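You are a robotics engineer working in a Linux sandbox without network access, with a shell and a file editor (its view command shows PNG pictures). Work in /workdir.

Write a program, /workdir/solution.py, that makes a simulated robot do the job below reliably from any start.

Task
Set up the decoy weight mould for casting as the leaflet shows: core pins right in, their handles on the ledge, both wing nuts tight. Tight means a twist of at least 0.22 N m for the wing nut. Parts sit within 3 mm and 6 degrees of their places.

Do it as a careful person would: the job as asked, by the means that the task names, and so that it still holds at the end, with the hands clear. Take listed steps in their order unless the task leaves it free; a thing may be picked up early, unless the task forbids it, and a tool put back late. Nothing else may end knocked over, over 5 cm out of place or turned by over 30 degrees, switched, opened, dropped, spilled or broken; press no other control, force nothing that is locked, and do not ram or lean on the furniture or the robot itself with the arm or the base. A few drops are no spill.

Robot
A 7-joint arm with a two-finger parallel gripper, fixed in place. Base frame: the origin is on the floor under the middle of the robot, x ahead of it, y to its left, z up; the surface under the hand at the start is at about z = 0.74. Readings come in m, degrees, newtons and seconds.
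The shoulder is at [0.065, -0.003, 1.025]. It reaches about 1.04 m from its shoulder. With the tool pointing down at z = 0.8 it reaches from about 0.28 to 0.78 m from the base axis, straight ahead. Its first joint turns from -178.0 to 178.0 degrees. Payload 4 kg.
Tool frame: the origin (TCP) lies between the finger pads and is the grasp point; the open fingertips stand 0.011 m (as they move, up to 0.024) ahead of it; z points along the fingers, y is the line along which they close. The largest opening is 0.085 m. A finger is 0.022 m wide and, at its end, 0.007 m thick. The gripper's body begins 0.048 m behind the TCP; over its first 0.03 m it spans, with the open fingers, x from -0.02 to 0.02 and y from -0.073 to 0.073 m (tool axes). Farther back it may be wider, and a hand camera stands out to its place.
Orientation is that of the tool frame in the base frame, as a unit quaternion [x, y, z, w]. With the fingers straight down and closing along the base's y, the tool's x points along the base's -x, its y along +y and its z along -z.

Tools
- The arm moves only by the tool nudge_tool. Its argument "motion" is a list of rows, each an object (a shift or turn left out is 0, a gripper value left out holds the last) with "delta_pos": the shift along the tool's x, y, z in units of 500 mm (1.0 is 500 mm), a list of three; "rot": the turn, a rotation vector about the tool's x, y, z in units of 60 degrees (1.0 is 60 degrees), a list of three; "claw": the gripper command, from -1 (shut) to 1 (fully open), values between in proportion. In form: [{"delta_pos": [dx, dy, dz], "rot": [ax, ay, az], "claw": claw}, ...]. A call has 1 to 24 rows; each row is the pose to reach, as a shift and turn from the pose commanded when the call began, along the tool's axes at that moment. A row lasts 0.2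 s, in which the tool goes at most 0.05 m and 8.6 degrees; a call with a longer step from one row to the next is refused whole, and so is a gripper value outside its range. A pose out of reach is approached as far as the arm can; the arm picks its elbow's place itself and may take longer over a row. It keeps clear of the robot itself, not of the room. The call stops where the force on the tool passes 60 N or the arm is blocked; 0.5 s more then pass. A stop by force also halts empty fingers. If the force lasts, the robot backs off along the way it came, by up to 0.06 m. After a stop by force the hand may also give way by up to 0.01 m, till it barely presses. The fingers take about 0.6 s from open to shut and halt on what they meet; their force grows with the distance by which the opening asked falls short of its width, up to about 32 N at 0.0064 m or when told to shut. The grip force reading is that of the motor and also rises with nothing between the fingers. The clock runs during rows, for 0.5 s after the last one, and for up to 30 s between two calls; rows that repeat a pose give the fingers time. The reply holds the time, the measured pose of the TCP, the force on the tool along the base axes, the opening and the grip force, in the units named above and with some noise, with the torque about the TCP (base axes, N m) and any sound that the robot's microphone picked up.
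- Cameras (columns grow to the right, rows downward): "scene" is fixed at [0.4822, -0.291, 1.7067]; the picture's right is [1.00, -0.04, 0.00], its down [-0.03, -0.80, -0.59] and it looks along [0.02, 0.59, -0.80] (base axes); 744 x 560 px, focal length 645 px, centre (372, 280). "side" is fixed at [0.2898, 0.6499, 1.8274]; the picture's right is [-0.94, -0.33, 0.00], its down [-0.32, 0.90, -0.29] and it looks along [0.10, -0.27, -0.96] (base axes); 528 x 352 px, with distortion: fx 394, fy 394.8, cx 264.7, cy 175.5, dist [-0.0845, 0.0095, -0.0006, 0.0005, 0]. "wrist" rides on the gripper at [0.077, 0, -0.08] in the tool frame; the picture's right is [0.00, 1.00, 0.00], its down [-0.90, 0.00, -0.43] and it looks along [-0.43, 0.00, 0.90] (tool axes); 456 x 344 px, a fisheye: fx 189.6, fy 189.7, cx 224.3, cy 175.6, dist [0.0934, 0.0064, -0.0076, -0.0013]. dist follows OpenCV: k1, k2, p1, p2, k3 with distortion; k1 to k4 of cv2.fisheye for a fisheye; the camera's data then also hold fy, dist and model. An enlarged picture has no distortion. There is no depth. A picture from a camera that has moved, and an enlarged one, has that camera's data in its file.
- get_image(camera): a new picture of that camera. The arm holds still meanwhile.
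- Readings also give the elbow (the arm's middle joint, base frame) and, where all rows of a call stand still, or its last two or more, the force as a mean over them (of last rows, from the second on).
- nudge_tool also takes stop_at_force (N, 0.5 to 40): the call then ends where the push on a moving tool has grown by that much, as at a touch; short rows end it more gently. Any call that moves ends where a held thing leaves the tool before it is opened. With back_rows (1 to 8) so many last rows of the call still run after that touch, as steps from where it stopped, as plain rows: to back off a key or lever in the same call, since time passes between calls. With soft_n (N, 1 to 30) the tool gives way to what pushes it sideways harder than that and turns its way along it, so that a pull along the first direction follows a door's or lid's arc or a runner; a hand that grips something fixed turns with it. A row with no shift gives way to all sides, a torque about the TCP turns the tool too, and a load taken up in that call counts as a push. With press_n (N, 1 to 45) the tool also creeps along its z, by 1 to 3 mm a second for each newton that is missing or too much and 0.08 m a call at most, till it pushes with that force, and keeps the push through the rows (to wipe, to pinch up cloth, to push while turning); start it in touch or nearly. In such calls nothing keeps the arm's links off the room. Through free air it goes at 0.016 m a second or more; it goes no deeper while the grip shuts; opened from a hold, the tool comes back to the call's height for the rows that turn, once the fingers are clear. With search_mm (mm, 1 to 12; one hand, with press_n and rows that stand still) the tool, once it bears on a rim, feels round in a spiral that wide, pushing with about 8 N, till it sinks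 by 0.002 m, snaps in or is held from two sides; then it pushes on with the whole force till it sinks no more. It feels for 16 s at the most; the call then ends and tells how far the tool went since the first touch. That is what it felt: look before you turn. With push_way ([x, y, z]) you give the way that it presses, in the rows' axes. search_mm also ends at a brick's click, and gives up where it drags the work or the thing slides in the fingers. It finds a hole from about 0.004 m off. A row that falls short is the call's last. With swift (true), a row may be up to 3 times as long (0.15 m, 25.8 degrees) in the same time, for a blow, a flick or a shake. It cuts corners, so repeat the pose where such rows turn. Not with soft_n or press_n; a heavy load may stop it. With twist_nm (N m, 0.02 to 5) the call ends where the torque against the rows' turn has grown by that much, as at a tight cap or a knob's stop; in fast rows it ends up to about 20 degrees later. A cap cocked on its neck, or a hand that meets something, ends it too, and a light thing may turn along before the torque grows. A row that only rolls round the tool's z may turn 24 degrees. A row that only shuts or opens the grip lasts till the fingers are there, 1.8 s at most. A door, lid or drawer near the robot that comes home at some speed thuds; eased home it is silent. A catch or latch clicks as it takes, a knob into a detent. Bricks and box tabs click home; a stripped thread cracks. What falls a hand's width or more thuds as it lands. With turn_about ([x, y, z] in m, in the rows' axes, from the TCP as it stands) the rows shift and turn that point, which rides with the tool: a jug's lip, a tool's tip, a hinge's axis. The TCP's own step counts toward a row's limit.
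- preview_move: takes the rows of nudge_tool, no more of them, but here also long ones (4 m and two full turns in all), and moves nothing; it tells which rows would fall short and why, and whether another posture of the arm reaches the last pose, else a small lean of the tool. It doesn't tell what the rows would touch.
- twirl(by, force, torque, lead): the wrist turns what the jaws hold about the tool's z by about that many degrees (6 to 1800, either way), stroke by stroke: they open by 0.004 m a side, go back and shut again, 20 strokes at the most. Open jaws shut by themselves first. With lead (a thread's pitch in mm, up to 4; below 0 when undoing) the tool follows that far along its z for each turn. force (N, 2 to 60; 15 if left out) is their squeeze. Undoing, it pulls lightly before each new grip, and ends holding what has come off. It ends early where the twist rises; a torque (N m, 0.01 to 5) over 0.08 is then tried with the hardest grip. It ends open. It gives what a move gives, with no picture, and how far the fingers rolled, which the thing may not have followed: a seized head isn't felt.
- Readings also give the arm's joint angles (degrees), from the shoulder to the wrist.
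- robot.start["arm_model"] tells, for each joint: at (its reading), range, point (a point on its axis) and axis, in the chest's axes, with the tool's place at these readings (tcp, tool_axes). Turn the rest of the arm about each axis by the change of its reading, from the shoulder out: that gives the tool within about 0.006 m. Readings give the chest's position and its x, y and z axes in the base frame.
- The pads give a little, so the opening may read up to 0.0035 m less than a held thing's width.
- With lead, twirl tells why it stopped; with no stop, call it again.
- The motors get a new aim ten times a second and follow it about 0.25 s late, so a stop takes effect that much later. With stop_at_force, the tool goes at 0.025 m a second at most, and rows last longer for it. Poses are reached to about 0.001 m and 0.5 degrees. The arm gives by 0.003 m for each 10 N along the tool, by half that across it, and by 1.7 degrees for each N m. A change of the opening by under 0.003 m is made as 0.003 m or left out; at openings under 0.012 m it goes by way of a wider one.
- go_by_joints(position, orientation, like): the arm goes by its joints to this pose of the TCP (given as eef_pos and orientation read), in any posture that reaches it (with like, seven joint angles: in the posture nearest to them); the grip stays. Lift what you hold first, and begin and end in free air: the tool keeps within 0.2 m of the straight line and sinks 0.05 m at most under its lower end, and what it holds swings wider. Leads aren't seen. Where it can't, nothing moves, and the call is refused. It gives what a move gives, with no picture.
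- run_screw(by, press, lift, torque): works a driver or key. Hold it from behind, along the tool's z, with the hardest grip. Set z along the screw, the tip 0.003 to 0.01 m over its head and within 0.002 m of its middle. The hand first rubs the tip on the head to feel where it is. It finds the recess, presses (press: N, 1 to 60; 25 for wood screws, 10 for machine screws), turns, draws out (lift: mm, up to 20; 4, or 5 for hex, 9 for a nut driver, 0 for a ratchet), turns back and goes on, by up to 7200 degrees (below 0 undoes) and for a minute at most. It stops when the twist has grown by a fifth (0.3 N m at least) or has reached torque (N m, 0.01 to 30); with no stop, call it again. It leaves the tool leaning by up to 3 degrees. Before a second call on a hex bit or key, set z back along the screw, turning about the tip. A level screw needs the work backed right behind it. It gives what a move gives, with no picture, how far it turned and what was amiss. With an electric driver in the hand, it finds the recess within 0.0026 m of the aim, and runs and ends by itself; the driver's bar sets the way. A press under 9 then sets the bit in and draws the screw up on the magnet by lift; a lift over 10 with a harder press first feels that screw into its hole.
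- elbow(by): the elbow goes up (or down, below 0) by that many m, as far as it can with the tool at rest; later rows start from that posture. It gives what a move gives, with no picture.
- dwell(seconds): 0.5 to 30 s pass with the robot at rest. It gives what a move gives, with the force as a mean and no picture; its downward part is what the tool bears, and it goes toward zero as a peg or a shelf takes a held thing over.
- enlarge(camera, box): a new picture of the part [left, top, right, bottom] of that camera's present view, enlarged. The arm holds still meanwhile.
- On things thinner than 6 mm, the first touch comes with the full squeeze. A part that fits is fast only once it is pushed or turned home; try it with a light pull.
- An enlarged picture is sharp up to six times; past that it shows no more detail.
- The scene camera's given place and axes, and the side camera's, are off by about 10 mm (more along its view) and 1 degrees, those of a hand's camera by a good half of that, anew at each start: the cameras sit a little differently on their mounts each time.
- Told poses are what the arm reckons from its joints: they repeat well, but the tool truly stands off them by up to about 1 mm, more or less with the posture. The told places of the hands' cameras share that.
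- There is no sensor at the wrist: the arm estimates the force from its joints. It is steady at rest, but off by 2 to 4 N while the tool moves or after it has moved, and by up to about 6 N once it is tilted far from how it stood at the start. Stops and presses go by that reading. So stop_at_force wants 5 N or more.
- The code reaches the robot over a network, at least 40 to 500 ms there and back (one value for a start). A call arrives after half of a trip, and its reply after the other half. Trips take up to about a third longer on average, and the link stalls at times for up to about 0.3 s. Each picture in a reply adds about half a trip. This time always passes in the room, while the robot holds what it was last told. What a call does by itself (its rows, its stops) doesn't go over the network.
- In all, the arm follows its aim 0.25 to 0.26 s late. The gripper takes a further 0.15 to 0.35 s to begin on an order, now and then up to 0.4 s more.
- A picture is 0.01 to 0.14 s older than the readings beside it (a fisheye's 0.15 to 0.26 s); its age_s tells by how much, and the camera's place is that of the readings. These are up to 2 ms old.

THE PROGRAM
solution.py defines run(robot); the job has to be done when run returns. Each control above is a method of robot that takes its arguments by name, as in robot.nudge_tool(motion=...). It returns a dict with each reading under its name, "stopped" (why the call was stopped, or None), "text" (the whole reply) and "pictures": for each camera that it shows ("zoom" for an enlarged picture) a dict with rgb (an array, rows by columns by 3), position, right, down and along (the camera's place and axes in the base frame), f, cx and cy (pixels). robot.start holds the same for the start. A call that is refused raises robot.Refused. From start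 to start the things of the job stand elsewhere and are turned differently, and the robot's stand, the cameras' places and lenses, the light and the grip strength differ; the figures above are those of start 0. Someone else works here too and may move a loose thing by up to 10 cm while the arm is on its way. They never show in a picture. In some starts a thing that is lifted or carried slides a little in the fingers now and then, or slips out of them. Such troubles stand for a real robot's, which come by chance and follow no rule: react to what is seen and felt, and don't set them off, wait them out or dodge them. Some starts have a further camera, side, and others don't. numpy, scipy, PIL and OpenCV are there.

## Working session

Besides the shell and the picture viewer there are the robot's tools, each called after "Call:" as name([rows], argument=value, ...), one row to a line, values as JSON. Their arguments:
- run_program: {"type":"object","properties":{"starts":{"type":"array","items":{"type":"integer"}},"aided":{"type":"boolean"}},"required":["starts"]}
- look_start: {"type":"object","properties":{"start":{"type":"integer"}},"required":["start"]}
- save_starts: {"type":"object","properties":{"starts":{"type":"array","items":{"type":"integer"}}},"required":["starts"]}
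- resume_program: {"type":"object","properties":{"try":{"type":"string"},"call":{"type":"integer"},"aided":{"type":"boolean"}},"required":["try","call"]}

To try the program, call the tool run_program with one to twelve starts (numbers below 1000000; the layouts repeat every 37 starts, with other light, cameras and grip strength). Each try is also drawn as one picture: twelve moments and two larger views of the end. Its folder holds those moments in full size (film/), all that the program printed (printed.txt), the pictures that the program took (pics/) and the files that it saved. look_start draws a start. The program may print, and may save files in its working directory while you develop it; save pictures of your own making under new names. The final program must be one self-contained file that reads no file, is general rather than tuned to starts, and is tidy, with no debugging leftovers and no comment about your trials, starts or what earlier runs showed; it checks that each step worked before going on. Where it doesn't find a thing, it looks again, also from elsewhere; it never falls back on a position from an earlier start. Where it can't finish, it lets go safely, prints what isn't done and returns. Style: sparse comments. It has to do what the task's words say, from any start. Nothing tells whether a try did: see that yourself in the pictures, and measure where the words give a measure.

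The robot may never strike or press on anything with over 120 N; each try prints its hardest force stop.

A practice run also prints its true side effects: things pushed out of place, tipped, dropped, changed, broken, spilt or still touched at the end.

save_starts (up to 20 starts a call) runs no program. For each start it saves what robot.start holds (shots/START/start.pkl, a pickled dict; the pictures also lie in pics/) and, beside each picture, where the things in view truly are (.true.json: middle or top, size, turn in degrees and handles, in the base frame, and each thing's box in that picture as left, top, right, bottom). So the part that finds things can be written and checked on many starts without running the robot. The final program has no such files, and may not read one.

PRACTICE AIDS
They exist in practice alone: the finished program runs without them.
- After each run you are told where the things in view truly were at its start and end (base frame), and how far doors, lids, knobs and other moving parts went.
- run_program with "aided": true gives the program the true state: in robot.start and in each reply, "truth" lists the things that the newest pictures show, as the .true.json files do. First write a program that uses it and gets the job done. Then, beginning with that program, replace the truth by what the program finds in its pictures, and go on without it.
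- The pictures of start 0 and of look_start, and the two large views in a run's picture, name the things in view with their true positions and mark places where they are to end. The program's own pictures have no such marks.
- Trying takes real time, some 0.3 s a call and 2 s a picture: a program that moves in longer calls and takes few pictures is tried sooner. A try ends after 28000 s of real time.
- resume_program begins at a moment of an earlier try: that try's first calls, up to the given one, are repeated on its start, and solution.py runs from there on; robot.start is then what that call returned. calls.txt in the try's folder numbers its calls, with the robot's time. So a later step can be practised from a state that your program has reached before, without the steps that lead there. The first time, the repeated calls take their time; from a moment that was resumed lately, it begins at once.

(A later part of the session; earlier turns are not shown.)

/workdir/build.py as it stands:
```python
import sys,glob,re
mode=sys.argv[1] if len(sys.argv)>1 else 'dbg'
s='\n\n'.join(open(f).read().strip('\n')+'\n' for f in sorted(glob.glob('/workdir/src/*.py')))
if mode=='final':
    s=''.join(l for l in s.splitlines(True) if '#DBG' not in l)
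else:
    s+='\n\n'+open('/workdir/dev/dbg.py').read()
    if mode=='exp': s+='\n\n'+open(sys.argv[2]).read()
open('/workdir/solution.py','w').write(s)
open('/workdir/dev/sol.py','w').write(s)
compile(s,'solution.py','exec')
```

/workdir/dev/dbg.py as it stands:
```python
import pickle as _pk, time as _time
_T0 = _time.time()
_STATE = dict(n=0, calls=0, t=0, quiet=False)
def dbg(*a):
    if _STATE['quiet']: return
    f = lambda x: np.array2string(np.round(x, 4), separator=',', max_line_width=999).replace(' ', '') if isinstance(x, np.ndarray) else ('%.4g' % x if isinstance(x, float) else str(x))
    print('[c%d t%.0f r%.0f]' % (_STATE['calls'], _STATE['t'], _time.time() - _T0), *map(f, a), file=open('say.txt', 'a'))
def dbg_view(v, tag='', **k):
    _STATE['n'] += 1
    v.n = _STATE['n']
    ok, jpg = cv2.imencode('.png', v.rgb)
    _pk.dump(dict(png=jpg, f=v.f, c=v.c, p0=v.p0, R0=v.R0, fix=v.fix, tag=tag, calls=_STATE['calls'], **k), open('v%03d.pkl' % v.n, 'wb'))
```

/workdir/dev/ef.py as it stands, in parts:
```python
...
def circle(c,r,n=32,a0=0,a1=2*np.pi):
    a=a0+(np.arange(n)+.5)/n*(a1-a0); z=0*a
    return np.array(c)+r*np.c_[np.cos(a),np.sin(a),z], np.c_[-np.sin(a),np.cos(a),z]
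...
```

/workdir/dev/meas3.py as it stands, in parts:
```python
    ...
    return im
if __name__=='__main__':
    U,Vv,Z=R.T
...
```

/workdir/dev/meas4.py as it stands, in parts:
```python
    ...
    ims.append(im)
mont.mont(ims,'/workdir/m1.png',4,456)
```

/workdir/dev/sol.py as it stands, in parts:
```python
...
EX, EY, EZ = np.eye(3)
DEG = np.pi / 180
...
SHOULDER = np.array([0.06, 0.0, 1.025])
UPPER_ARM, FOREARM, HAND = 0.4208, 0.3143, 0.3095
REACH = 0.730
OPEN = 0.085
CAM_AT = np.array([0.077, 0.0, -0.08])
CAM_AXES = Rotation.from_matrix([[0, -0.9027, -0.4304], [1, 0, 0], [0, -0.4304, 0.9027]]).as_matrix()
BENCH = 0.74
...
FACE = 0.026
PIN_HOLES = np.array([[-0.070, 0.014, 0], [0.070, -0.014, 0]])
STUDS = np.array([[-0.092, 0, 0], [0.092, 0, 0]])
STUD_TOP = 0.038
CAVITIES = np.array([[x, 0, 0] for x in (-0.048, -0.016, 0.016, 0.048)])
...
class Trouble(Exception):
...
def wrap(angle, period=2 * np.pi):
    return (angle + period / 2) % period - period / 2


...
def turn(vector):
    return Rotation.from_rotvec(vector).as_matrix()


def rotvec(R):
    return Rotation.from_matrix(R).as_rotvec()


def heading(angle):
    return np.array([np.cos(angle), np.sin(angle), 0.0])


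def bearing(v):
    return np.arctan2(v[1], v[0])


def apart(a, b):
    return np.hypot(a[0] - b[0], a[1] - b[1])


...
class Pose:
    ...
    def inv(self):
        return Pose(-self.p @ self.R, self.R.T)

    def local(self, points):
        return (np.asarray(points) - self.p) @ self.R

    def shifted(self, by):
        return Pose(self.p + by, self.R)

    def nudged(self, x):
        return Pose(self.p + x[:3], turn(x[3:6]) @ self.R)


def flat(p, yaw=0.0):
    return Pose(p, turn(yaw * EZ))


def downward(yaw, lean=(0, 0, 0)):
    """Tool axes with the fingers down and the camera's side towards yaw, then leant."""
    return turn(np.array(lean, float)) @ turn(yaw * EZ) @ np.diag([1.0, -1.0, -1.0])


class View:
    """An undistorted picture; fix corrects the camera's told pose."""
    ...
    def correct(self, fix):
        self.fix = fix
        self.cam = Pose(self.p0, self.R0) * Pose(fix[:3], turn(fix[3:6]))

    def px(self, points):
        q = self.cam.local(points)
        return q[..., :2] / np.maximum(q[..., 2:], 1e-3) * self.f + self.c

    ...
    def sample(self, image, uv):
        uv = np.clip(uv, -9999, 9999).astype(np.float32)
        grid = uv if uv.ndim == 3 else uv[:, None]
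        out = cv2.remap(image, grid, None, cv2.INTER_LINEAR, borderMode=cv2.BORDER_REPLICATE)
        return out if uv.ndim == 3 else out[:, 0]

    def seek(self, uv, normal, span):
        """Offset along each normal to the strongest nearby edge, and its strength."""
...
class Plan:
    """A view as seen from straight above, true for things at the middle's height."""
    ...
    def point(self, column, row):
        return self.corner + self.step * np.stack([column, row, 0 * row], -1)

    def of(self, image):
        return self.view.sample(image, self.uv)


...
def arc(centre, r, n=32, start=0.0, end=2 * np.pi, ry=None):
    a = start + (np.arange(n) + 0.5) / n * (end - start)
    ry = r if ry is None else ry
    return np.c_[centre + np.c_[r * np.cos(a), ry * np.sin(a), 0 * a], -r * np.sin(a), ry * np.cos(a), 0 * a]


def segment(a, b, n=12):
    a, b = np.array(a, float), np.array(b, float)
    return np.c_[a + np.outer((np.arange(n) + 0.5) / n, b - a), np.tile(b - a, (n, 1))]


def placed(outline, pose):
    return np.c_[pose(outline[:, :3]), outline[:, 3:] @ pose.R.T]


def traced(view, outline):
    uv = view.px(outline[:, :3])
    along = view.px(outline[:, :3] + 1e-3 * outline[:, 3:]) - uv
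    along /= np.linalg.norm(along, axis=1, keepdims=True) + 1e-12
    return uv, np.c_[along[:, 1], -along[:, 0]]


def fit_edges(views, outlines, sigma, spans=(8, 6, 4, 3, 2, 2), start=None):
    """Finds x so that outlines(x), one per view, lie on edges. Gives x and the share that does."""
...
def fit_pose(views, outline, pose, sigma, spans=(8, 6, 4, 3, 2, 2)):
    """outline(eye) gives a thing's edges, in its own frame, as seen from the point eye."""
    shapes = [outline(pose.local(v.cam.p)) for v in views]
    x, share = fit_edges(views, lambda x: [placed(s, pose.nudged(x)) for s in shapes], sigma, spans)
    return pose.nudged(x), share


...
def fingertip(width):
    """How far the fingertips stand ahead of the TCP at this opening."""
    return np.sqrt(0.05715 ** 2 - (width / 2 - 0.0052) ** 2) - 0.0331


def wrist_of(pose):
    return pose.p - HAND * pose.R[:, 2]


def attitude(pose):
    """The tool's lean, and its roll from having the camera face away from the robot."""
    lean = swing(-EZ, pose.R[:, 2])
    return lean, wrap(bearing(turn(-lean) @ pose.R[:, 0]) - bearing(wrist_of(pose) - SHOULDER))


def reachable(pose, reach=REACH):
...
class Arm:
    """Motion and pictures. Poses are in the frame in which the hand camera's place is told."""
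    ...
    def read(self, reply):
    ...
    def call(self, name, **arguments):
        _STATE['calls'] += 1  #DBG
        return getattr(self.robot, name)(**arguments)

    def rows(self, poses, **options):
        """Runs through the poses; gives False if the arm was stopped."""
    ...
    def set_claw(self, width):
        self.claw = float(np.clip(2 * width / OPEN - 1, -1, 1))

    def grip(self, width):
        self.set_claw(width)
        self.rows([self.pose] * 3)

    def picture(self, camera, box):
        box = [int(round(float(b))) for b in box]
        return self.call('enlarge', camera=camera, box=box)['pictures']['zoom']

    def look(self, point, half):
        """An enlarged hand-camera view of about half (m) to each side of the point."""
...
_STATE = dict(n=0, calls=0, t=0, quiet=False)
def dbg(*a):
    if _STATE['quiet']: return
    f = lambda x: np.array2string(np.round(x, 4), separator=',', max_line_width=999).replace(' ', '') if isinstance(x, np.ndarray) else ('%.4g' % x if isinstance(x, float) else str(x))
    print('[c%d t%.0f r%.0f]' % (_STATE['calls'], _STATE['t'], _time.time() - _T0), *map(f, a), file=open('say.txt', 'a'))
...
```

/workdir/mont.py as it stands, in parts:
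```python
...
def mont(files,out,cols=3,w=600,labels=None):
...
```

```bash
cd /workdir; d=$(ls -d runs/* | tail -1); grep -v "^chest\|^ft_\|^grip\|^orient\|^t:" $d/say.txt | cut -c1-260
cat > dev/tools.py <<'E'
import sys,glob,pickle; sys.path[:0]=['/workdir/dev','/workdir']
from sol import *
import sol, mont
sol._STATE['quiet']=True
def rundir(r): return sorted(glob.glob(f'/workdir/runs/{int(r):03d}_*'))[0] if r is not None else sorted(glob.glob('/workdir/runs/*'))[-1]
def loadv(r,n):
    d=pickle.load(open(f'{rundir(r)}/v{n:03d}.pkl','rb'))
    v=View(dict(rgb=cv2.imdecode(d['png'],1),f=d['f'],cx=d['c'][0]+.5,cy=d['c'][1]+.5,position=d['p0'],right=d['R0'][:,0],down=d['R0'][:,1],along=d['R0'][:,2]),d['fix']); v.d=d; v.n=n; return v
def nviews(r): return len(glob.glob(rundir(r)+'/v*.pkl'))
def dots(v,P,im=None,col=(0,255,0)):
    im=v.rgb.copy() if im is None else im
    for u in v.px(np.array(P)[:,:3]):
        if np.abs(u).max()<3000: cv2.circle(im,tuple(np.round(u*8).astype(int)),7,col,-1,cv2.LINE_AA,3)
    return im
def plane(v,O,A,B,ar,br,res=.0001,step=.005):
    a=np.arange(*ar,res); b=np.arange(*br,res)[::-1]
    P=O+a[None,:,None]*A+b[:,None,None]*B; uv=v.px(P).astype(np.float32)
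    im=cv2.remap(v.rgb,uv[...,0],uv[...,1],cv2.INTER_CUBIC); im=(255*(im/255.)**.7).astype(np.uint8)
    for t in np.arange(np.ceil(ar[0]/step),ar[1]/step):
        x=int(round((t*step-ar[0])/res)); im[::4,min(x,im.shape[1]-1)]=(0,255,255); cv2.putText(im,'%g'%round(t*step*1e3),(x+1,10),0,.35,(0,255,0))
    for t in np.arange(np.ceil(br[0]/step),br[1]/step):
        y=len(b)-1-int(round((t*step-br[0])/res)); im[y,::4]=(0,255,255); cv2.putText(im,'%g'%round(t*step*1e3),(0,y-1),0,.35,(0,255,0))
    return im
if __name__=='__main__':
    r=sys.argv[1]; ids=[]
    for a in sys.argv[3:]:
        ids+=list(range(int(a.split('-')[0]),int(a.split('-')[-1])+1))
    cols=int(sys.argv[2]); mont.mont([loadv(r,i).rgb for i in ids],'/workdir/m1.png',cols,min(456,1600//cols),labels=[str(i) for i in ids])
E
python3 - <<'E'
import sys; sys.path[:0]=['/workdir/dev']
from tools import *
ims=[]
for n,A in((3,EX),(7,EX),(9,EX)):
    v=loadv(None,n); p,R=v.d['tool']; ims.append(plane(v,p,A,EZ,(-.14,.14),(-.04,.3),.0005,.02))
mont.mont(ims,'m1.png',3,560)
E
```

```text
[c1 t7 r4] t: 6.9
eef_pos: [0.4997, 0.0999, 0.9298]
wrist_force: [0.6, 0.2, -0.1]
joint angles: [12.5, 25.8, -0.1, 95.7, -0.1, 58.5, -1.0]
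elbow: [0.2402, 0.0341, 1.404]
[c2 t9 r5] rows 7  to [0.5,0.15,0.82] err [0.7,-0.3,-0.2] [0.,0.1,-0.1] F [-0.25,-0.9,-0.54] T [0.16,0.01,0.24] w 0.0851 q [2,100,43,-17]  
[c5 t12 r8] rows 4  to [0.5,0.15,0.82] err [0.1,0.1,0.3] [0.,-0.5,-0.1] F [0.73,-0.52,-0.34] T [0.03,0.3,0.21] w 0.0203 q [2,101,42,-17]  
[c8 t18 r12] rows 15  to [0.5,0.15,0.82] err [0.1,-0.3,0.3] [0.,0.2,0.] F [-0.09,-1.55,-1.02] T [0.29,-0.02,0.2] w 0.0851 q [-22,100,45,54]  
[c11 t21 r14] rows 4  to [0.5,0.15,0.82] err [-0.5,0.9,-0.2] [0.,0.2,-0.] F [0.,-1.31,-0.79] T [0.17,0.07,0.12] w 0.0195 q [-22,100,45,54]  
[c14 t26 r18] rows 13  to [0.48,0.15,0.8] err [0.2,-0.8,-0.6] [0.2,-0.2,0.1] F [0.1,-1.9,0.2] T [0.15,0.23,0.13] w 0.0195 q [2,106,37,-17]  
[c16 t28 r19] rows 2  to [0.4806,0.1494,0.7993] err [-0.1,-0.3,-0.] [0.1,-0.1,0.] F [0.2,-2.,0.2] T [0.14,0.26,0.09] w 0.0195 q [2,106,37,-17]  
[c17 t28 r20] asked [0.3,0.,0.] got [-0.0072,-0.0039,0.0069]
[c19 t31 r22] rows 2  to [0.4805,0.1494,0.7993] err [-0.2,-0.2,-0.] [0.1,-0.1,0.] F [0.1,-1.8,0.2] T [0.11,0.25,0.11] w 0.0195 q [2,106,37,-17]  
[c20 t31 r22] asked [0.3,0.,0.] got [-0.,0.0018,0.]
[c22 t34 r24] rows 2  to [0.4799,0.1494,0.7993] err [0.4,-0.1,-0.] [0.1,-0.1,0.] F [0.2,-1.8,0.4] T [0.1,0.25,0.12] w 0.0195 q [2,106,37,-17]  
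[c23 t34 r25] asked [-0.3,0.,0.] got [0.1,0.0002,0.]
[c25 t37 r26] rows 2  to [0.4802,0.1499,0.7993] err [0.1,0.8,-0.2] [0.1,-0.1,0.] F [0.6,-2.,0.5] T [0.08,0.32,0.09] w 0.0195 q [2,106,37,-17]  
[c26 t37 r27] asked [0.,0.5,0.] got [0.1608,0.8908,0.0376]
[c28 t40 r29] rows 2  to [0.4803,0.1498,0.7995] err [-0.4,-0.7,-0.2] [0.1,-0.,-0.] F [0.5,-1.6,1.2] T [0.04,0.34,0.08] w 0.0195 q [2,106,37,-17]  
[c29 t40 r29] asked [0.,-0.5,0.] got [-0.1838,-1.23,-0.1155]
[c31 t43 r31] rows 2  to [0.4801,0.1492,0.7998] err [0.1,0.1,0.7] [0.1,-0.1,0.] F [0.4,-1.5,-0.2] T [0.01,0.27,0.02] w 0.0195 q [2,106,37,-17]  
[c32 t43 r32] asked [0.,0.,0.5] got [-0.0715,-0.0366,0.9726]
[c34 t46 r33] rows 2  to [0.4809,0.149,0.8002] err [0.1,0.3,0.2] [0.1,-0.1,0.] F [-0.2,-1.,0.] T [-0.06,0.2,-0.01] w 0.0195 q [2,105,37,-17]  
[c35 t46 r34] asked [1.,0.,0.] got [1.1984,0.1597,0.1016]
[c37 t49 r35] rows 2  to [0.4802,0.1492,0.8003] err [0.,-0.,-0.] [0.1,-0.1,-0.] F [0.5,-0.9,0.2] T [-0.05,0.28,-0.01] w 0.0195 q [2,106,37,-17]  
[c38 t49 r36] asked [-1.,0.,0.] got [-1.0804,0.0298,0.3812]
[c39 t51 r37] rows 4  to [0.48,0.15,0.775] err [0.4,0.3,-0.4] [-0.3,-0.1,-0.3] F [-0.15,-1.13,-1.34] T [0.06,0.05,0.11] w 0.0157 q [3,106,34,-18]  
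[c41 t54 r40] rows 13 {'stop_at_force': 6} to [0.48,0.15,0.75] err [0.6,0.6,13.1] [-0.3,-0.1,-0.3] F [0.7,-1.4,0.6] T [0.09,0.06,0.23] w 0.0157 q [3,106,32,-18] stopped in row 8: the force on the tool changed by as much as was asked; the commanded pose now lie
[c41 t54 r40] touch [0.4806,0.1506,0.7631] 0.7391 [0.7,-1.4,0.6] t: 54.5
eef_pos: [0.4802, 0.1517, 0.764]
wrist_force: [0.7, -1.4, 0.6]
joint angles: [21.8, 41.5, 2.8, 106.3, -2.9, 32.2, -17.5]
elbow: [0.321, 0.0979, 1.3399]
joints allow a turn about the tool's z of: [210.0, -250.0]
stopped in row 8: the force on the tool changed by as much as was asked; the commanded pose now lies on the row's line, as far along as the tool got
[c43 t57 r41] [0.4805,0.1506,0.7631] [0.47,-1.31,0.19]
[c44 t58 r42] rows 1  to [0.4805,0.1506,0.7631] err [0.,0.,0.] [0.,0.,0.] F [0.42,-1.34,0.16] T [0.07,0.06,0.26] w 0.0157 q [3,106,32,-18]  
[c45 t60 r43] rows 4  to [0.48,0.15,0.775] err [-0.7,-0.9,0.2] [0.2,0.1,0.3] F [0.61,-1.,-0.27] T [0.08,0.19,0.19] w 0.0605 q [2,106,34,-16]  
[c47 t64 r45] rows 13 {'stop_at_force': 6} to [0.48,0.15,0.75] err [-0.1,0.9,7.8] [0.1,0.1,-0.1] F [-0.1,-0.7,1.2] T [0.1,-0.04,0.31] w 0.0605 q [2,106,31,-17] stopped in row 12: the force on the tool changed by as much as was asked; the commanded pose now lie
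[c47 t64 r45] touch [0.4799,0.1509,0.7578] 0.7396 [-0.1,-0.7,1.2] t: 63.9
eef_pos: [0.4795, 0.152, 0.7587]
wrist_force: [-0.1, -0.7, 1.2]
joint angles: [21.2, 42.2, 2.2, 106.5, -3.1, 31.4, -16.9]
elbow: [0.325, 0.0969, 1.3371]
joints allow a turn about the tool's z of: [210.0, -250.0]
stopped in row 12: the force on the tool changed by as much as was asked; the commanded pose now lies on the row's line, as far along as the tool got
[c49 t66 r46] [0.4801,0.1507,0.7579] [-0.04,-0.94,0.63]
[c50 t67 r47] rows 1  to [0.4801,0.1507,0.7579] err [0.,0.,0.] [0.,0.,0.] F [-0.01,-0.98,0.66] T [0.09,0.,0.3] w 0.0605 q [2,106,31,-17]  
[c51 t69 r48] rows 3  to [0.48,0.15,0.85] err [0.3,-0.4,-0.1] [0.2,-0.,-0.1] F [0.7,-0.7,-0.2] T [-0.07,0.24,0.1] w 0.0605 q [3,103,45,-17]  
[c52 t72 r49] rows 10  to [0.7565,0.0699,0.8] err [0.,-0.,0.2] [-0.3,-0.2,-0.1] F [-0.17,-1.15,0.66] T [-0.05,-0.04,0.12] w 0.0605 q [2,34,77,0]  
[c52 t72 r49] 0.7 0.7051 0.704
[c53 t74 r50] rows 3  to [0.7714,0.0714,0.8] err [0.2,0.2,-0.4] [0.2,0.2,0.3] F [-0.24,-1.41,0.19] T [-0.1,-0.18,0.15] w 0.0605 q [2,23,84,1]  
[c53 t74 r50] 0.715 0.72 0.7213
[c54 t75 r50] rows 3  to [0.7814,0.0724,0.8] err [-0.6,-0.3,0.7] [-0.3,0.1,-0.1] F [-0.19,-0.42,-0.46] T [-0.17,-0.02,0.09] w 0.0605 q [2,14,89,0]  
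[c54 t75 r50] 0.725 0.7299 0.73
[c55 t77 r51] rows 3  to [0.7864,0.0729,0.8] err [-0.,0.2,-0.3] [0.2,-0.1,-0.1] F [0.01,-0.93,0.37] T [-0.08,0.13,-0.02] w 0.0605 q [2,5,94,0]  
[c55 t77 r51] 0.73 0.7349 0.7342
[c56 t79 r52] rows 3  to [0.7913,0.0734,0.8] err [-1.7,0.2,-0.4] [0.1,-0.6,0.] F [-0.94,-1.57,0.64] T [0.14,0.01,0.] w 0.0605 q [8,2,95,0]  
[c56 t79 r52] 0.735 0.7398 0.735
[c57 t80 r52] rows 3  to [0.7963,0.0739,0.8] err [-6.7,-0.3,-0.2] [0.1,-0.6,0.] F [-1.,-1.5,0.6] T [0.1,0.,0.] w 0.0605 q [8,2,95,0]  ['out of reach, approached as far as the arm can: row 1 (row 1: joint 4 at its end (1 is at the shoulder); short by 0.009 m an
[c57 t80 r52] 0.74 0.7448 0.7351Traceback (most recent call last):
  File "<stdin>", line 5, in <module>
KeyError: 'tool'
```

```bash
cd /workdir
python3 - <<'E'
import sys; sys.path[:0]=['/workdir/dev']
from tools import *
ims=[]
for n,A in((2,EX),(6,EX),(8,EX)):
    v=loadv(None,n); p,R=v.d['tool']; ims.append(plane(v,p,A,EZ,(-.14,.14),(-.04,.3),.0005,.02))
mont.mont(ims,'m1.png',3,560)
E
```

```text
(no output)
```

View /workdir/m1.png

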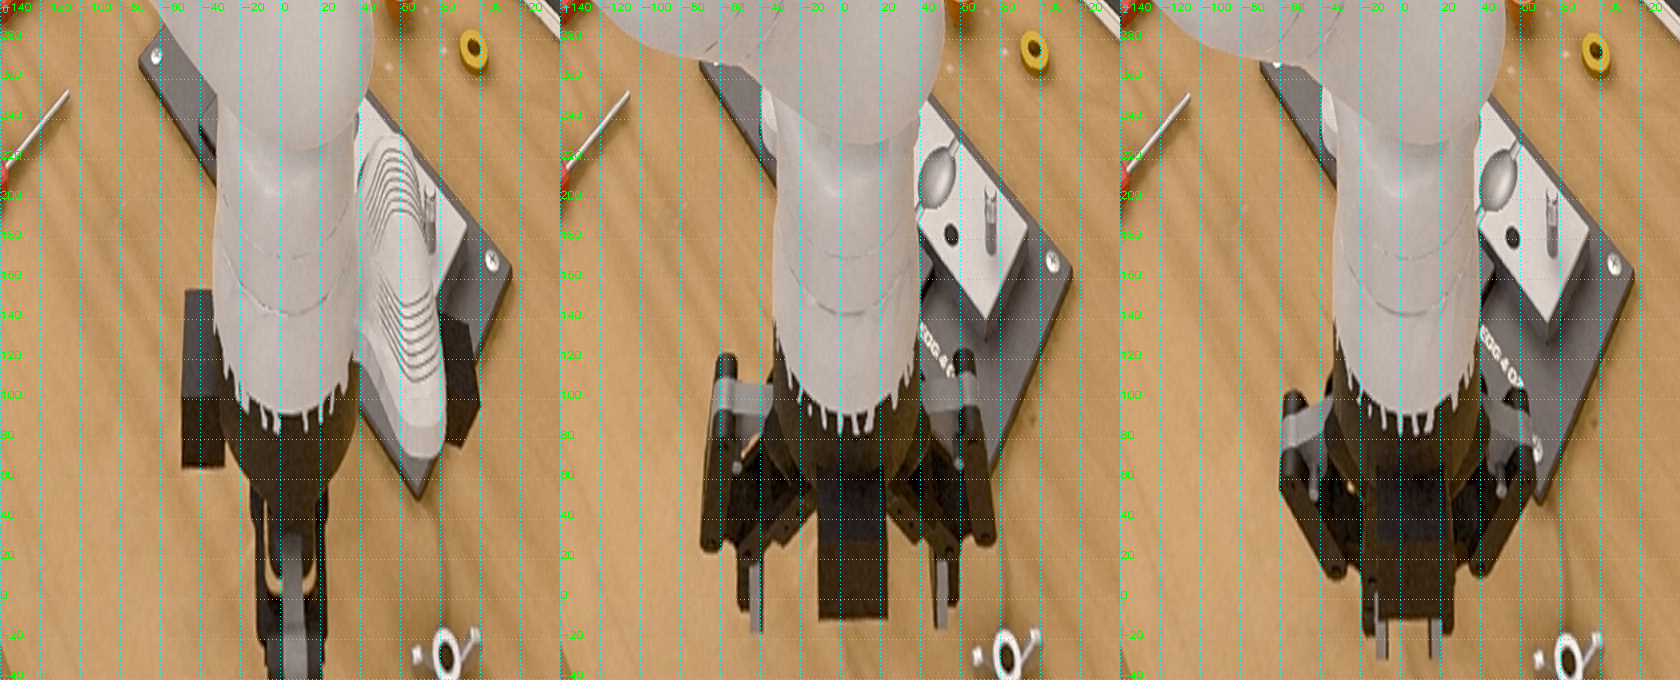

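```bash
cd /workdir; cat > src/e_room.py <<'E'
class Box:
    def __init__(self, pose, half):
        self.pose, self.half = pose, np.array(half)

    def distance(self, points):
        d = np.abs(self.pose.local(points)) - self.half
        return np.linalg.norm(np.maximum(d, 0), axis=-1) + np.minimum(d.max(-1), 0)


def hand_balls(width):
    """Spheres (x, y, z, radius) that fill the hand at this opening."""
    tip, y = fingertip(width), width / 2
    balls = [(0, 0, -0.075, 0.027), (-0.038, 0, -0.125, 0.024), (0.08, 0, -0.095, 0.027), (0, 0, -HAND, 0.06)]
    balls += [(0, 0, z, 0.04) for z in (-0.11, -0.15, -0.19, -0.24)]
    for s in (-1, 1):
        balls += [(x, s * (y + 0.0033), tip - z, 0.0033) for x in (-0.0078, 0, 0.0078) for z in (0.0033, 0.009)]
        balls += [(x, s * (y + 0.006), tip - z, 0.006) for x in (-0.006, 0, 0.006) for z in (0.015, 0.025, 0.035)]
        balls += [(x, s * (y + 0.018), tip - 0.052, 0.014) for x in (-0.006, 0.006)]
        balls += [(0, s * 0.052, -0.065, 0.021), (0.058, s * 0.025, -0.16, 0.028)]
    return np.array(balls)


def clearance(poses, balls, boxes, floor=-1.0):
    points = np.stack([pose(balls[:, :3]) for pose in poses])
    gap = points[..., 2] - floor
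    for box in boxes:
        gap = np.minimum(gap, box.distance(points))
    return float((gap - balls[:, 3]).min())


def within_reach(pose):
    """The pose, moved towards or away from the robot just as far as the arm needs."""
    out = wrist_of(pose) - SHOULDER
    r = np.hypot(*out[:2])
    limits = np.sqrt(np.maximum(np.array([0.265, REACH + 0.002]) ** 2 - out[2] ** 2, 0.18 ** 2))
    return pose.shifted((np.clip(r, *limits) - r) * heading(bearing(out)))


def route(start, goal, roll, height, bow):
    """Rows up to the height, round the robot with an inward bow, and down to the goal."""
    (lean0, _), (lean1, roll1) = attitude(start), attitude(goal)
    a, b = start.p - SHOULDER, goal.p - SHOULDER
    yaw0 = bearing(wrist_of(start) - SHOULDER) + roll
    yaw1 = yaw0 + roll1 - roll + wrap(bearing(wrist_of(goal) - SHOULDER) - bearing(wrist_of(start) - SHOULDER))
    low = [max(height, pose.p[2]) for pose in (start, goal)]

    def across(t):
        r = np.hypot(*a[:2]) * (1 - t) + np.hypot(*b[:2]) * t - bow * np.sin(np.pi * t) ** 0.5
        p = SHOULDER + r * heading(bearing(a) + t * wrap(bearing(b) - bearing(a)))
        p[2] = low[0] + t * (low[1] - low[0])
        return within_reach(Pose(p, downward(yaw0 + t * (yaw1 - yaw0), lean0 + t * (lean1 - lean0))))

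    def between(first, last, n):
        way = np.r_[last.p - first.p, rotvec(last.R @ first.R.T)]
        return [first.nudged(way * (i + 1) / n) for i in range(n)]

    def rows_for(first, last, step=0.04):
        return max(np.linalg.norm(last.p - first.p) / step, np.linalg.norm(rotvec(last.R @ first.R.T)) / (8 * DEG))

    t = np.linspace(0, 1, 25)
    samples = [across(x) for x in t]
    cost = np.cumsum([0] + [rows_for(p, q) + 1e-6 for p, q in zip(samples, samples[1:])])
    n = int(cost[-1] * 1.05) + 1
    corners = [across(x) for x in np.interp(np.linspace(0, cost[-1], n + 1), cost, t)] + [goal]
    poses = []
    for i, corner in enumerate(corners):
        last = poses[-1] if poses else start
        upright = i in (0, len(corners) - 1)
        count = rows_for(last, corner, 0.025 if upright else 0.042)
        if not upright or count > 0.1 or i:
            poses += between(last, corner, int(count) + 1)
    return poses
E
cat > src/c_base.py <<'E'
def tones(view):
    """Log brightness and two log colour ratios of a view."""
    r, g, b = cv2.split(np.log(cv2.GaussianBlur(view.rgb.astype(np.float32), (0, 0), 0.7) + 8))
    return cv2.merge([(r + g) / 2, r - g, g - b])


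def rectangle(size, step, yaw, x0, x1, y0, y1):
    x, y = np.meshgrid(*[(np.arange(size) - size // 2) * step] * 2)
    u, v = x * np.cos(yaw) + y * np.sin(yaw), y * np.cos(yaw) - x * np.sin(yaw)
    inner = np.minimum(np.minimum(u - x0, x1 - u), np.minimum(v - y0, y1 - v))
    return np.clip(inner / step + 0.5, 0, 1).astype(np.float32)


def spot_base(view, middle, half, step, yaws):
    """Best match of a bright bar on a dark plate on wood: score and the mould's pose."""
    plan = Plan(view, middle, half, step)
    tone = plan.of(tones(view))
    light, warm = tone[..., 0], tone[..., 1] + tone[..., 2]
    size, best = 2 * int(0.17 / step) + 1, (-np.inf, None)
    for yaw in yaws:
        bar = rectangle(size, step, yaw, -0.105, 0.105, -0.026, 0.026)
        plate = rectangle(size, step, yaw, -0.13, 0.13, -0.072, 0.041)
        around = rectangle(size, step, yaw, -0.145, 0.145, -0.087, 0.056)
        bar, plate, around = (m / m.sum() for m in (bar, plate - bar, around - plate))

        def mean(image, mask):
            return cv2.filter2D(image, -1, mask)

        score = np.minimum(mean(light, bar - plate), mean(light, around - plate) + 0.2)
        score = np.minimum(score, np.minimum(mean(warm, around - plate), mean(warm, around - bar))) + 0.3 * score
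        score[mean(plan.seen.astype(np.float32), plate) < 0.8] = -9
        _, top, _, (column, row) = cv2.minMaxLoc(score)
        if top > best[0]:
            best = top, flat(plan.point(column, row), yaw)
    return best


def base_outline(eye):
    edges = [arc(hole, 0.0051, 24) for hole in PIN_HOLES] + [arc(s + STUD_TOP * EZ, 0.003, 16) for s in STUDS]
    for s in (-1, 1):
        edges += [arc([s * 0.119, y, -0.0165], 0.00435, 12) for y in (-0.061, 0.033)]
        edges += [arc(c, 0.011, 10, (s - 0.55) * np.pi + np.pi * (s > 0), (s + 0.55) * np.pi + np.pi * (s > 0), 0.017)[1:-1]
                  for c in CAVITIES]
        if s * eye[0] < 0.09:
            edges += [segment([s * 0.1046, -0.023, 0], [s * 0.1046, 0.023, 0], 10),
                      segment([s * 0.13, -0.068, -0.0194], [s * 0.13, 0.037, -0.0194], 10)]
        if s * eye[1] < 0.015:
            edges += [segment([-0.1, s * 0.0257, 0], [0.1, s * 0.0257, 0], 30)]
    return np.vstack(edges)


def pads_outline(width):
    tip, edges = fingertip(width), []
    for s in (-1, 1):
        y0, y1, z0, z1 = s * (width / 2 + 0.0015), s * (width / 2 + 0.00657), tip - 0.03755, tip - 0.0035
        edges += [segment([0.011, y, z0 + 0.001], [0.011, y, z1 - 0.001], 16) for y in (y0, y1)]
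        edges += [segment([0.011, y0, z], [0.011, y1, z], 8)[1:-1] for z in (z0, z1)]
    return np.vstack(edges)
E
python3 - <<'E'
import re
s=open('/workdir/src/c_base.py').read()
s=s.replace("""        edges += [arc(c, 0.011, 10, (s - 0.55) * np.pi + np.pi * (s > 0), (s + 0.55) * np.pi + np.pi * (s > 0), 0.017)[1:-1]
                  for c in CAVITIES]
""","""        edges += [arc(c, s * 0.011, 8, -1.1, 1.1, 0.017) for c in CAVITIES]
""")
open('/workdir/src/c_base.py','w').write(s)
E
python3 build.py; cat > dev/t_base.py <<'E'
from tools import *
import time
out={}
for i in range(20):
    s=pickle.load(open(f'/workdir/shots/{i}/start.pkl','rb')); v=View(s['pictures']['scene']); t=time.time()
    sc,pose=spot_base(v,[.3,0,BENCH+.02],.75,.005,np.arange(0,360,7.5)*DEG)
    d=pose.p-SHOULDER
    print(i,round(sc,2),pose.p.round(3),round(bearing(pose.R[:,0])/DEG),'r',np.hypot(*d[:2]).round(3),'studs',[np.hypot(*(q-SHOULDER)[:2]).round(3) for q in pose(STUDS)],round(wrap(bearing(pose.R[:,1])-bearing(d))/DEG),round(time.time()-t,1))
E
python3 dev/t_base.py | sed 's/np.float64//g'
```

```text
0 0.65 [0.545 0.35  0.76 ] -45 r 0.598 studs [(0.59), (0.619)] 9 0.8
1 0.54 [0.615 0.31  0.76 ] -45 r 0.636 studs [(0.617), (0.667)] 16 0.8
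2 0.62 [ 0.55  -0.115  0.76 ] -90 r 0.503 studs [(0.491), (0.532)] 13 0.8
3 0.62 [0.565 0.345 0.76 ] -45 r 0.612 studs [(0.601), (0.635)] 11 0.7
4 0.55 [0.555 0.245 0.76 ] -45 r 0.552 studs [(0.53), (0.588)] 19 0.7
5 0.55 [0.56  0.275 0.76 ] -38 r 0.571 studs [(0.54), (0.613)] 24 0.7
6 0.73 [0.62  0.015 0.76 ] -90 r 0.56 studs [(0.57), (0.565)] -2 0.7
7 0.61 [0.56 0.24 0.76] -45 r 0.555 studs [(0.531), (0.592)] 19 0.7
8 0.56 [0.62 0.23 0.76] -45 r 0.605 studs [(0.576), (0.646)] 23 0.7
9 0.55 [0.7  0.29 0.76] -45 r 0.703 studs [(0.676), (0.74)] 21 0.7
10 0.68 [0.525 0.365 0.76 ] -45 r 0.591 studs [(0.587), (0.609)] 7 0.7
11 0.64 [0.585 0.21  0.76 ] -45 r 0.565 studs [(0.536), (0.608)] 23 0.7
12 0.57 [0.57 0.39 0.76] -45 r 0.642 studs [(0.636), (0.661)] 8 0.7
13 0.67 [0.665 0.32  0.76 ] -45 r 0.684 studs [(0.663), (0.717)] 17 0.7
14 0.6 [0.55  0.285 0.76 ] -45 r 0.567 studs [(0.551), (0.597)] 15 0.7
15 0.61 [ 0.515 -0.24   0.76 ] -90 r 0.514 studs [(0.478), (0.563)] 28 0.7
16 0.54 [0.605 0.355 0.76 ] -38 r 0.65 studs [(0.626), (0.687)] 19 0.7
17 0.62 [0.56 0.31 0.76] -45 r 0.588 studs [(0.574), (0.616)] 13 0.7
18 0.63 [ 0.515 -0.115  0.76 ] -90 r 0.469 studs [(0.456), (0.5)] 14 0.7
19 0.56 [0.55 0.31 0.76] -45 r 0.58 studs [(0.567), (0.607)] 13 0.7
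```

```bash
cd /workdir; cat >> src/c_base.py <<'E'


LEAFLET_HALF, LEAFLET_SLANT = 0.21, 0.297 * np.array([0, np.sin(30 * DEG), np.cos(30 * DEG)])


def spot_leaflet(view, mould):
    """The pose of the middle of the leaflet's foot, from its white margin."""
    tone = tones(view)
    white = cv2.GaussianBlur(np.clip(tone[..., 0] - tone[..., 1] - np.abs(tone[..., 2]), 4, 6), (0, 0), 1)

    def rim(inset):
        low, high = inset / 0.297 * LEAFLET_SLANT, 0.7 * LEAFLET_SLANT
        x = (LEAFLET_HALF - inset) * EX
        return np.vstack([segment(low - x, low + x, 16), segment(low - x, high - x, 7), segment(low + x, high + x, 7)])

    x, y = np.meshgrid(np.arange(-0.3, 0.3, 0.008), np.arange(0.06, 0.42, 0.006))
    feet = mould(np.c_[x.ravel(), y.ravel(), np.full(x.size, -FACE)])
    best = -np.inf, None
    for yaw in bearing(mould.R[:, 0]) + np.arange(-45, 46, 2) * DEG:
        inner, outer = (view.sample(white, view.px(feet[:, None] + flat([0, 0, 0], yaw)(rim(d)[:, :3])))
                        for d in (0.008, -0.008))
        score = np.minimum(inner - outer, 0.8).mean(1)
        if score.max() > best[0]:
            best = score.max(), flat(feet[score.argmax()], yaw)
    pose, _ = fit_pose([view], lambda eye: rim(0), best[1], [0.01, 0.01, 0, 0, 0, 0.03], (5, 4, 3, 2))
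    return best[0], pose


def leaflet_boxes(foot):
    sheet = Pose(LEAFLET_SLANT / 2, turn(-30 * DEG * EX)) * Pose([0, 0.03, 0])
    return [Box(foot * sheet, [LEAFLET_HALF + 0.005, 0.034, 0.152]),
            Box(foot * Pose([0, 0.11, 0]), [LEAFLET_HALF + 0.005, 0.11, 0.005])]
E
cat > src/g_cell.py <<'E'
class Cell:
    """The arm, and what is known of the bench: mould, leaflet and loose things."""

    def __init__(self, robot):
        self.arm = Arm(robot)
        self.bench = BENCH
        self.mould = self.leaflet = None
        self.things = []
        self.load = np.zeros((0, 4))

    def boxes(self, but=None):
        boxes = [] if self.leaflet is None else leaflet_boxes(self.mould * self.leaflet)
        if self.mould is not None:
            boxes += [Box(self.mould * Pose([0, -0.0155, -0.022]), [0.13, 0.0565, 0.004]),
                      Box(self.mould * Pose([0, 0, -0.009]), [0.105, 0.026, 0.009]),
                      Box(self.mould * Pose([0, -0.0465, -0.013]), [0.066, 0.0195, 0.005])]
            boxes += [Box(self.mould * Pose(s + STUD_TOP / 2 * EZ), [0.004, 0.004, STUD_TOP / 2]) for s in STUDS]
        return boxes + [box for thing in self.things if thing is not but for box in thing.boxes()]

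    def travel(self, goal, width=None):
        """Goes to the pose by a free way, as low as is safe."""
        arm, boxes = self.arm, self.boxes()
        balls = np.vstack([hand_balls(w) for w in {arm.width, width or arm.width}] + [self.load])
        lean, roll = attitude(arm.pose)
        joint = arm.reply['joint angles'][6] * DEG
        roll = joint + wrap(roll - joint)
        ends = [arm.pose, goal]
        margin = min(0.012, min(clearance([pose], balls, boxes) for pose in ends) - 0.002)
        under = max(pose.p[2] - (pose(balls[:, :3])[:, 2] - balls[:, 3]).min() for pose in ends)
        best = -np.inf, None
        for rise, bow in sorted(itertools.product((0, 0.02, 0.04, 0.07, 0.12), (0, 0.05, 0.1, 0.18, 0.28)), key=sum):
            poses = route(arm.pose, goal, roll, self.bench + 0.046 + under + rise, bow)
            fine = poses + [a.nudged(np.r_[b.p - a.p, rotvec(b.R @ a.R.T)] * t)
                            for a, b in zip([arm.pose] + poses, poses) for t in (1 / 3, 2 / 3)]
            gap = clearance(fine, balls, boxes, self.bench)
            best = max(best, (gap, poses), key=lambda pair: pair[0])
            if gap >= margin:
                break
        dbg('travel gap', best[0], 'rise', rise, 'bow', bow)  #DBG
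        if width is not None:
            arm.set_claw(width)
        if not arm.rows(best[1] + [goal]):
            raise Trouble('the arm was stopped on its way')

    def viewpoint(self, point, distance, roll=0.0):
        """A free tool pose whose camera sees the point from about straight above, or None."""
        out, boxes = bearing(point - SHOULDER), self.boxes()
        balls = np.vstack([hand_balls(OPEN), self.load])
        sight = CAM_AT + distance * np.array([-np.sin(12 * DEG), 0, np.cos(12 * DEG)])
        options = itertools.product((0, 6, 12, 18, 24, 32, 40, 50, 60, -10, -20), (0, 30, -30, 60, -60, 90, -90))
        for lean, extra in sorted(options, key=lambda o: abs(o[0]) + abs(o[1]) / 2):
            R = downward(out + roll + extra * DEG, lean * DEG * np.cross(heading(out), EZ))
            pose = Pose(point - R @ sight, R)
            if (reachable(pose, REACH - 0.005) and abs(attitude(pose)[1]) < 160 * DEG
                    and clearance([pose], balls, boxes, self.bench + 0.025) > 0.015):
                return pose
        return None

    def view(self, point, distance, half, roll=0.0, width=None):
        pose = self.viewpoint(point, distance, roll)
        if pose is None:
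            return None
        self.travel(pose, width)
        return self.arm.look(point, half)

    def raise_elbow(self):
        """Takes the plain elbow-up posture, with the camera facing away from the robot."""
        arm = self.arm
        out = bearing(arm.pose.p - SHOULDER)
        goal = Pose(SHOULDER * [1, 1, 0] + 0.42 * heading(out) + (BENCH + 0.3) * EZ, downward(out))
        arm.read(arm.call('go_by_joints', position=goal.p.tolist(), like=[out / DEG, 15, 0, 85, 0, 80, 0],
                          orientation=Rotation.from_matrix(goal.R).as_quat().tolist()))

    def glimpses(self):
        """Wide views in which to seek the mould: by the fixed camera, then by the hand's from high up."""
        arm = self.arm
        height, width = arm.robot.start['pictures']['scene']['rgb'].shape[:2]
        yield View(arm.picture('scene', [0, 0, width, height]))
        start = bearing(arm.pose.p - SHOULDER)
        for step in (0, -35, 35, -70, 70):
            out = heading(start + step * DEG)
            self.travel(Pose(SHOULDER + 0.45 * out + 0.05 * EZ, downward(bearing(out), 20 * DEG * np.cross(out, EZ))))
            yield arm.look(SHOULDER * [1, 1, 0] + 0.62 * out + BENCH * EZ, 0.4)

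    def find_mould(self):
        self.raise_elbow()
        for view in self.glimpses():
            score, self.mould = spot_base(view, [0.3, 0, BENCH + FACE], 0.75, 0.005, np.arange(0, 360, 7.5) * DEG)
            dbg('base', score, self.mould.p)  #DBG
            if score < 0.3:
                continue
            self.mould, _ = fit_pose([view], base_outline, self.mould, [0.005, 0.005, 0, 0, 0, 0.08], (4, 3, 2, 2))
            score, foot = spot_leaflet(view, self.mould)
            self.leaflet = self.mould.inv() * foot if score > 0.2 else flat([0, 0.14, -FACE])
            dbg('leaflet', score, self.leaflet.p, bearing(self.leaflet.R[:, 0]) / DEG)  #DBG
            if self.calibrate():
                return
        raise Trouble('the mould was not found')

    def calibrate(self):
        """Finds the mould's pose and the hand camera's error from views of the mould and of the finger pads."""
        arm, views, found = self.arm, [], []
        for distance, roll in ((0.24, 0), (0.19, -80), (0.19, 80), (0.17, 0)):
            view = self.view(self.mould.p, distance, 0.15 if not views else 0.125, roll * DEG, OPEN)
            if view is None:
                continue
            yaws = bearing(self.mould.R[:, 0]) + np.arange(-9, 10, 1.5) * DEG
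            score, pose = spot_base(view, self.mould.p, 0.21, 0.002, yaws)
            pose, share = fit_pose([view], base_outline, pose, [0.004, 0.004, 0.006, 0.01, 0.01, 0.02], (10, 8, 6, 4, 3, 2))
            dbg('base view', score, share, pose.p)  #DBG
            if score > 0.25 and share > 0.5:
                views.append(view)
                found.append(view.px(pose(base_outline(EZ)[:, :3])))
                self.mould = flat([*pose.p[:2], BENCH + FACE], bearing(pose.R[:, 0]))
            elif not views:
                return False
        if len(views) < 3:
            return False
        sigma = np.array([0.005] * 3 + [0.01] * 3 + [0.02, 0.02, 0.002, 0.001, 0.001, 0.05])

        def misfit(x):
            for v in views:
                v.correct(x[:6])
            points = self.mould.nudged(x[6:])(base_outline(EZ)[::8, :3])
            return np.concatenate([x / sigma] + [(v.px(points) - uv[::8]).ravel() for v, uv in zip(views, found)])

        x = least_squares(misfit, np.zeros(12), x_scale=sigma).x
        dbg('first fix', x * 1e3)  #DBG
        arm.fix = x[:6]
        self.travel(self.viewpoint(self.mould.p - 0.1 * self.mould.R[:, 1], 0.2), 0.026)
        arm.grip(0.026)
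        hand = arm.look(arm.pose([0.011, 0, 0.003]), 0.03)
        pads = placed(pads_outline(arm.width), hand.tool)
        shapes = [base_outline(self.mould.local(v.cam.p)) for v in views]

        def outlines(x):
            for v in views + [hand]:
                v.correct(x[:6])
            return [placed(s, self.mould.nudged(x[6:])) for s in shapes] + [pads]

        tries = []
        for rise in (0, -0.0015, 0.0015, -0.003, 0.003):
            start = x + np.r_[-rise * CAM_AXES[2], 0, 0, 0, 0, 0, rise, 0, 0, 0]
            y, _ = fit_edges(views + [hand], outlines, sigma, (6, 4, 3, 2, 2), start)
            offset, strength = hand.seek(*traced(hand, pads), 3)
            tries.append((np.mean((np.abs(offset) < 1.5) & (strength > 3)), y))
            dbg('fix', tries[-1][0], y * 1e3)  #DBG
            if tries[-1][0] > 0.8:
                break
        share, y = max(tries, key=lambda pair: pair[0])
        x = y if share > 0.5 else x
        arm.fix, self.mould = x[:6], self.mould.nudged(x[6:])
        self.bench = self.mould.p[2] - FACE
        return True

    def stations(self):
        """Points of the bench over which to look, the nearest to the mould first."""
        points = self.mould([[x, y, -FACE] for y in (-0.16, 0.06, 0.28, -0.38) for x in np.arange(-3, 4) * 0.22])
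        sheet = self.mould * self.leaflet
        points = [p for p in points if 0.22 < apart(p, SHOULDER) < 1.0
                  and not (sheet.local(p)[1] > 0.02 and abs(sheet.local(p)[0]) < LEAFLET_HALF)]
        return sorted(points, key=lambda p: apart(p, self.mould.p))
E
cat > dev/e2.py <<'E'
def run(robot):
    c=Cell(robot); c.find_mould()
    _pk.dump(dict(truth=robot.start.get('truth'),mould=(c.mould.p,c.mould.R),fix=c.arm.fix,leaflet=(c.leaflet.p,c.leaflet.R)),open('info.pkl','wb'))
    P=[p for p in c.stations() if c.mould.local(p)[1]>-.3 and abs(c.mould.local(p)[0])<.5]
    while P:
        p=min(P,key=lambda p:apart(p,c.arm.pose.p)); P=[q for q in P if q is not p]
        c.view(p,.3,.15,0,OPEN)
    T=robot.start['truth']
    for name in ('guide pin','wing nut','brass collar','pouring cup','core pin','mould top'):
        for t in [t for t in T if t['name']==name][:2 if name in('guide pin','wing nut') else 1]+[t for t in T if t['name']==name and t['tilt']]:
            p=np.array(t['centre']); v=c.view(p,.17,.12 if name=='mould top' else .07,0,OPEN)
E
python3 build.py exp dev/e2.py; cat > dev/t_leaf.py <<'E'
from tools import *
import time
ims=[]
for i in range(20):
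    s=pickle.load(open(f'/workdir/shots/{i}/start.pkl','rb')); v=View(s['pictures']['scene']); t=time.time()
    sc,m=spot_base(v,[.3,0,BENCH+FACE],.75,.005,np.arange(0,360,7.5)*DEG)
    m,sh=fit_pose([v], base_outline, m, [0.005, 0.005, 0, 0, 0, 0.08], (4, 3, 2, 2))
    s2,f=spot_leaflet(v,m); l=m.inv()*f
    print(i,round(sh,2),round(bearing(m.R[:,0])/DEG),round(s2,2),l.p.round(3),round(bearing(l.R[:,0])/DEG),round(time.time()-t,1))
    x=LEAFLET_HALF*EX; o=np.vstack([segment(-x,x,30),segment(LEAFLET_SLANT-x,LEAFLET_SLANT+x,30),segment(-x,LEAFLET_SLANT-x,20),segment(x,LEAFLET_SLANT+x,20)])
    im=v.rgb.copy()
    for u in v.px(placed(o,f)[:,:3]): cv2.circle(im,tuple(u.astype(int)),3,(0,0,255),-1)
    ims.append(im)
mont.mont(ims,'/workdir/m1.png',5,300)
E
python3 dev/t_leaf.py
```

```text
0 0.74 -44 0.76 [ 0.046  0.177 -0.026] -4 1.5
1 0.41 -45 0.78 [-0.132  0.167 -0.026] -3 1.3
2 0.4 -90 0.72 [-0.09   0.192 -0.026] 1 1.3
3 0.41 -47 0.76 [-0.005  0.211 -0.026] -1 1.3
4 0.33 -43 0.7 [ 0.033  0.204 -0.026] -3 1.6
5 0.36 -40 0.74 [-0.034  0.16  -0.026] -2 1.3
6 0.43 -90 0.69 [ 0.058  0.171 -0.026] 2 1.3
7 0.37 -46 0.74 [ 0.026  0.206 -0.026] 0 1.5
8 0.31 -44 0.71 [ 0.014  0.205 -0.026] -5 1.2
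9 0.29 -46 0.74 [ 0.053  0.198 -0.026] 6 1.5
10 0.46 -45 0.73 [ 0.03   0.181 -0.026] -11 1.5
11 0.45 -45 0.74 [ 0.074  0.159 -0.026] 7 1.2
12 0.38 -44 0.77 [-0.051  0.211 -0.026] -5 1.2
13 0.44 -45 0.74 [ 0.036  0.16  -0.026] 19 1.4
14 0.39 -45 0.73 [ 0.057  0.2   -0.026] -2 1.2
15 0.41 -91 0.77 [-0.078  0.181 -0.026] 4 1.3
16 0.42 -44 0.73 [-0.07   0.174 -0.026] -12 1.5
17 0.46 -45 0.73 [-0.042  0.185 -0.026] -5 1.2
18 0.38 -88 0.74 [-0.075  0.155 -0.026] 7 1.2
19 0.37 -44 0.7 [-0.083  0.195 -0.026] 4 1.4
```

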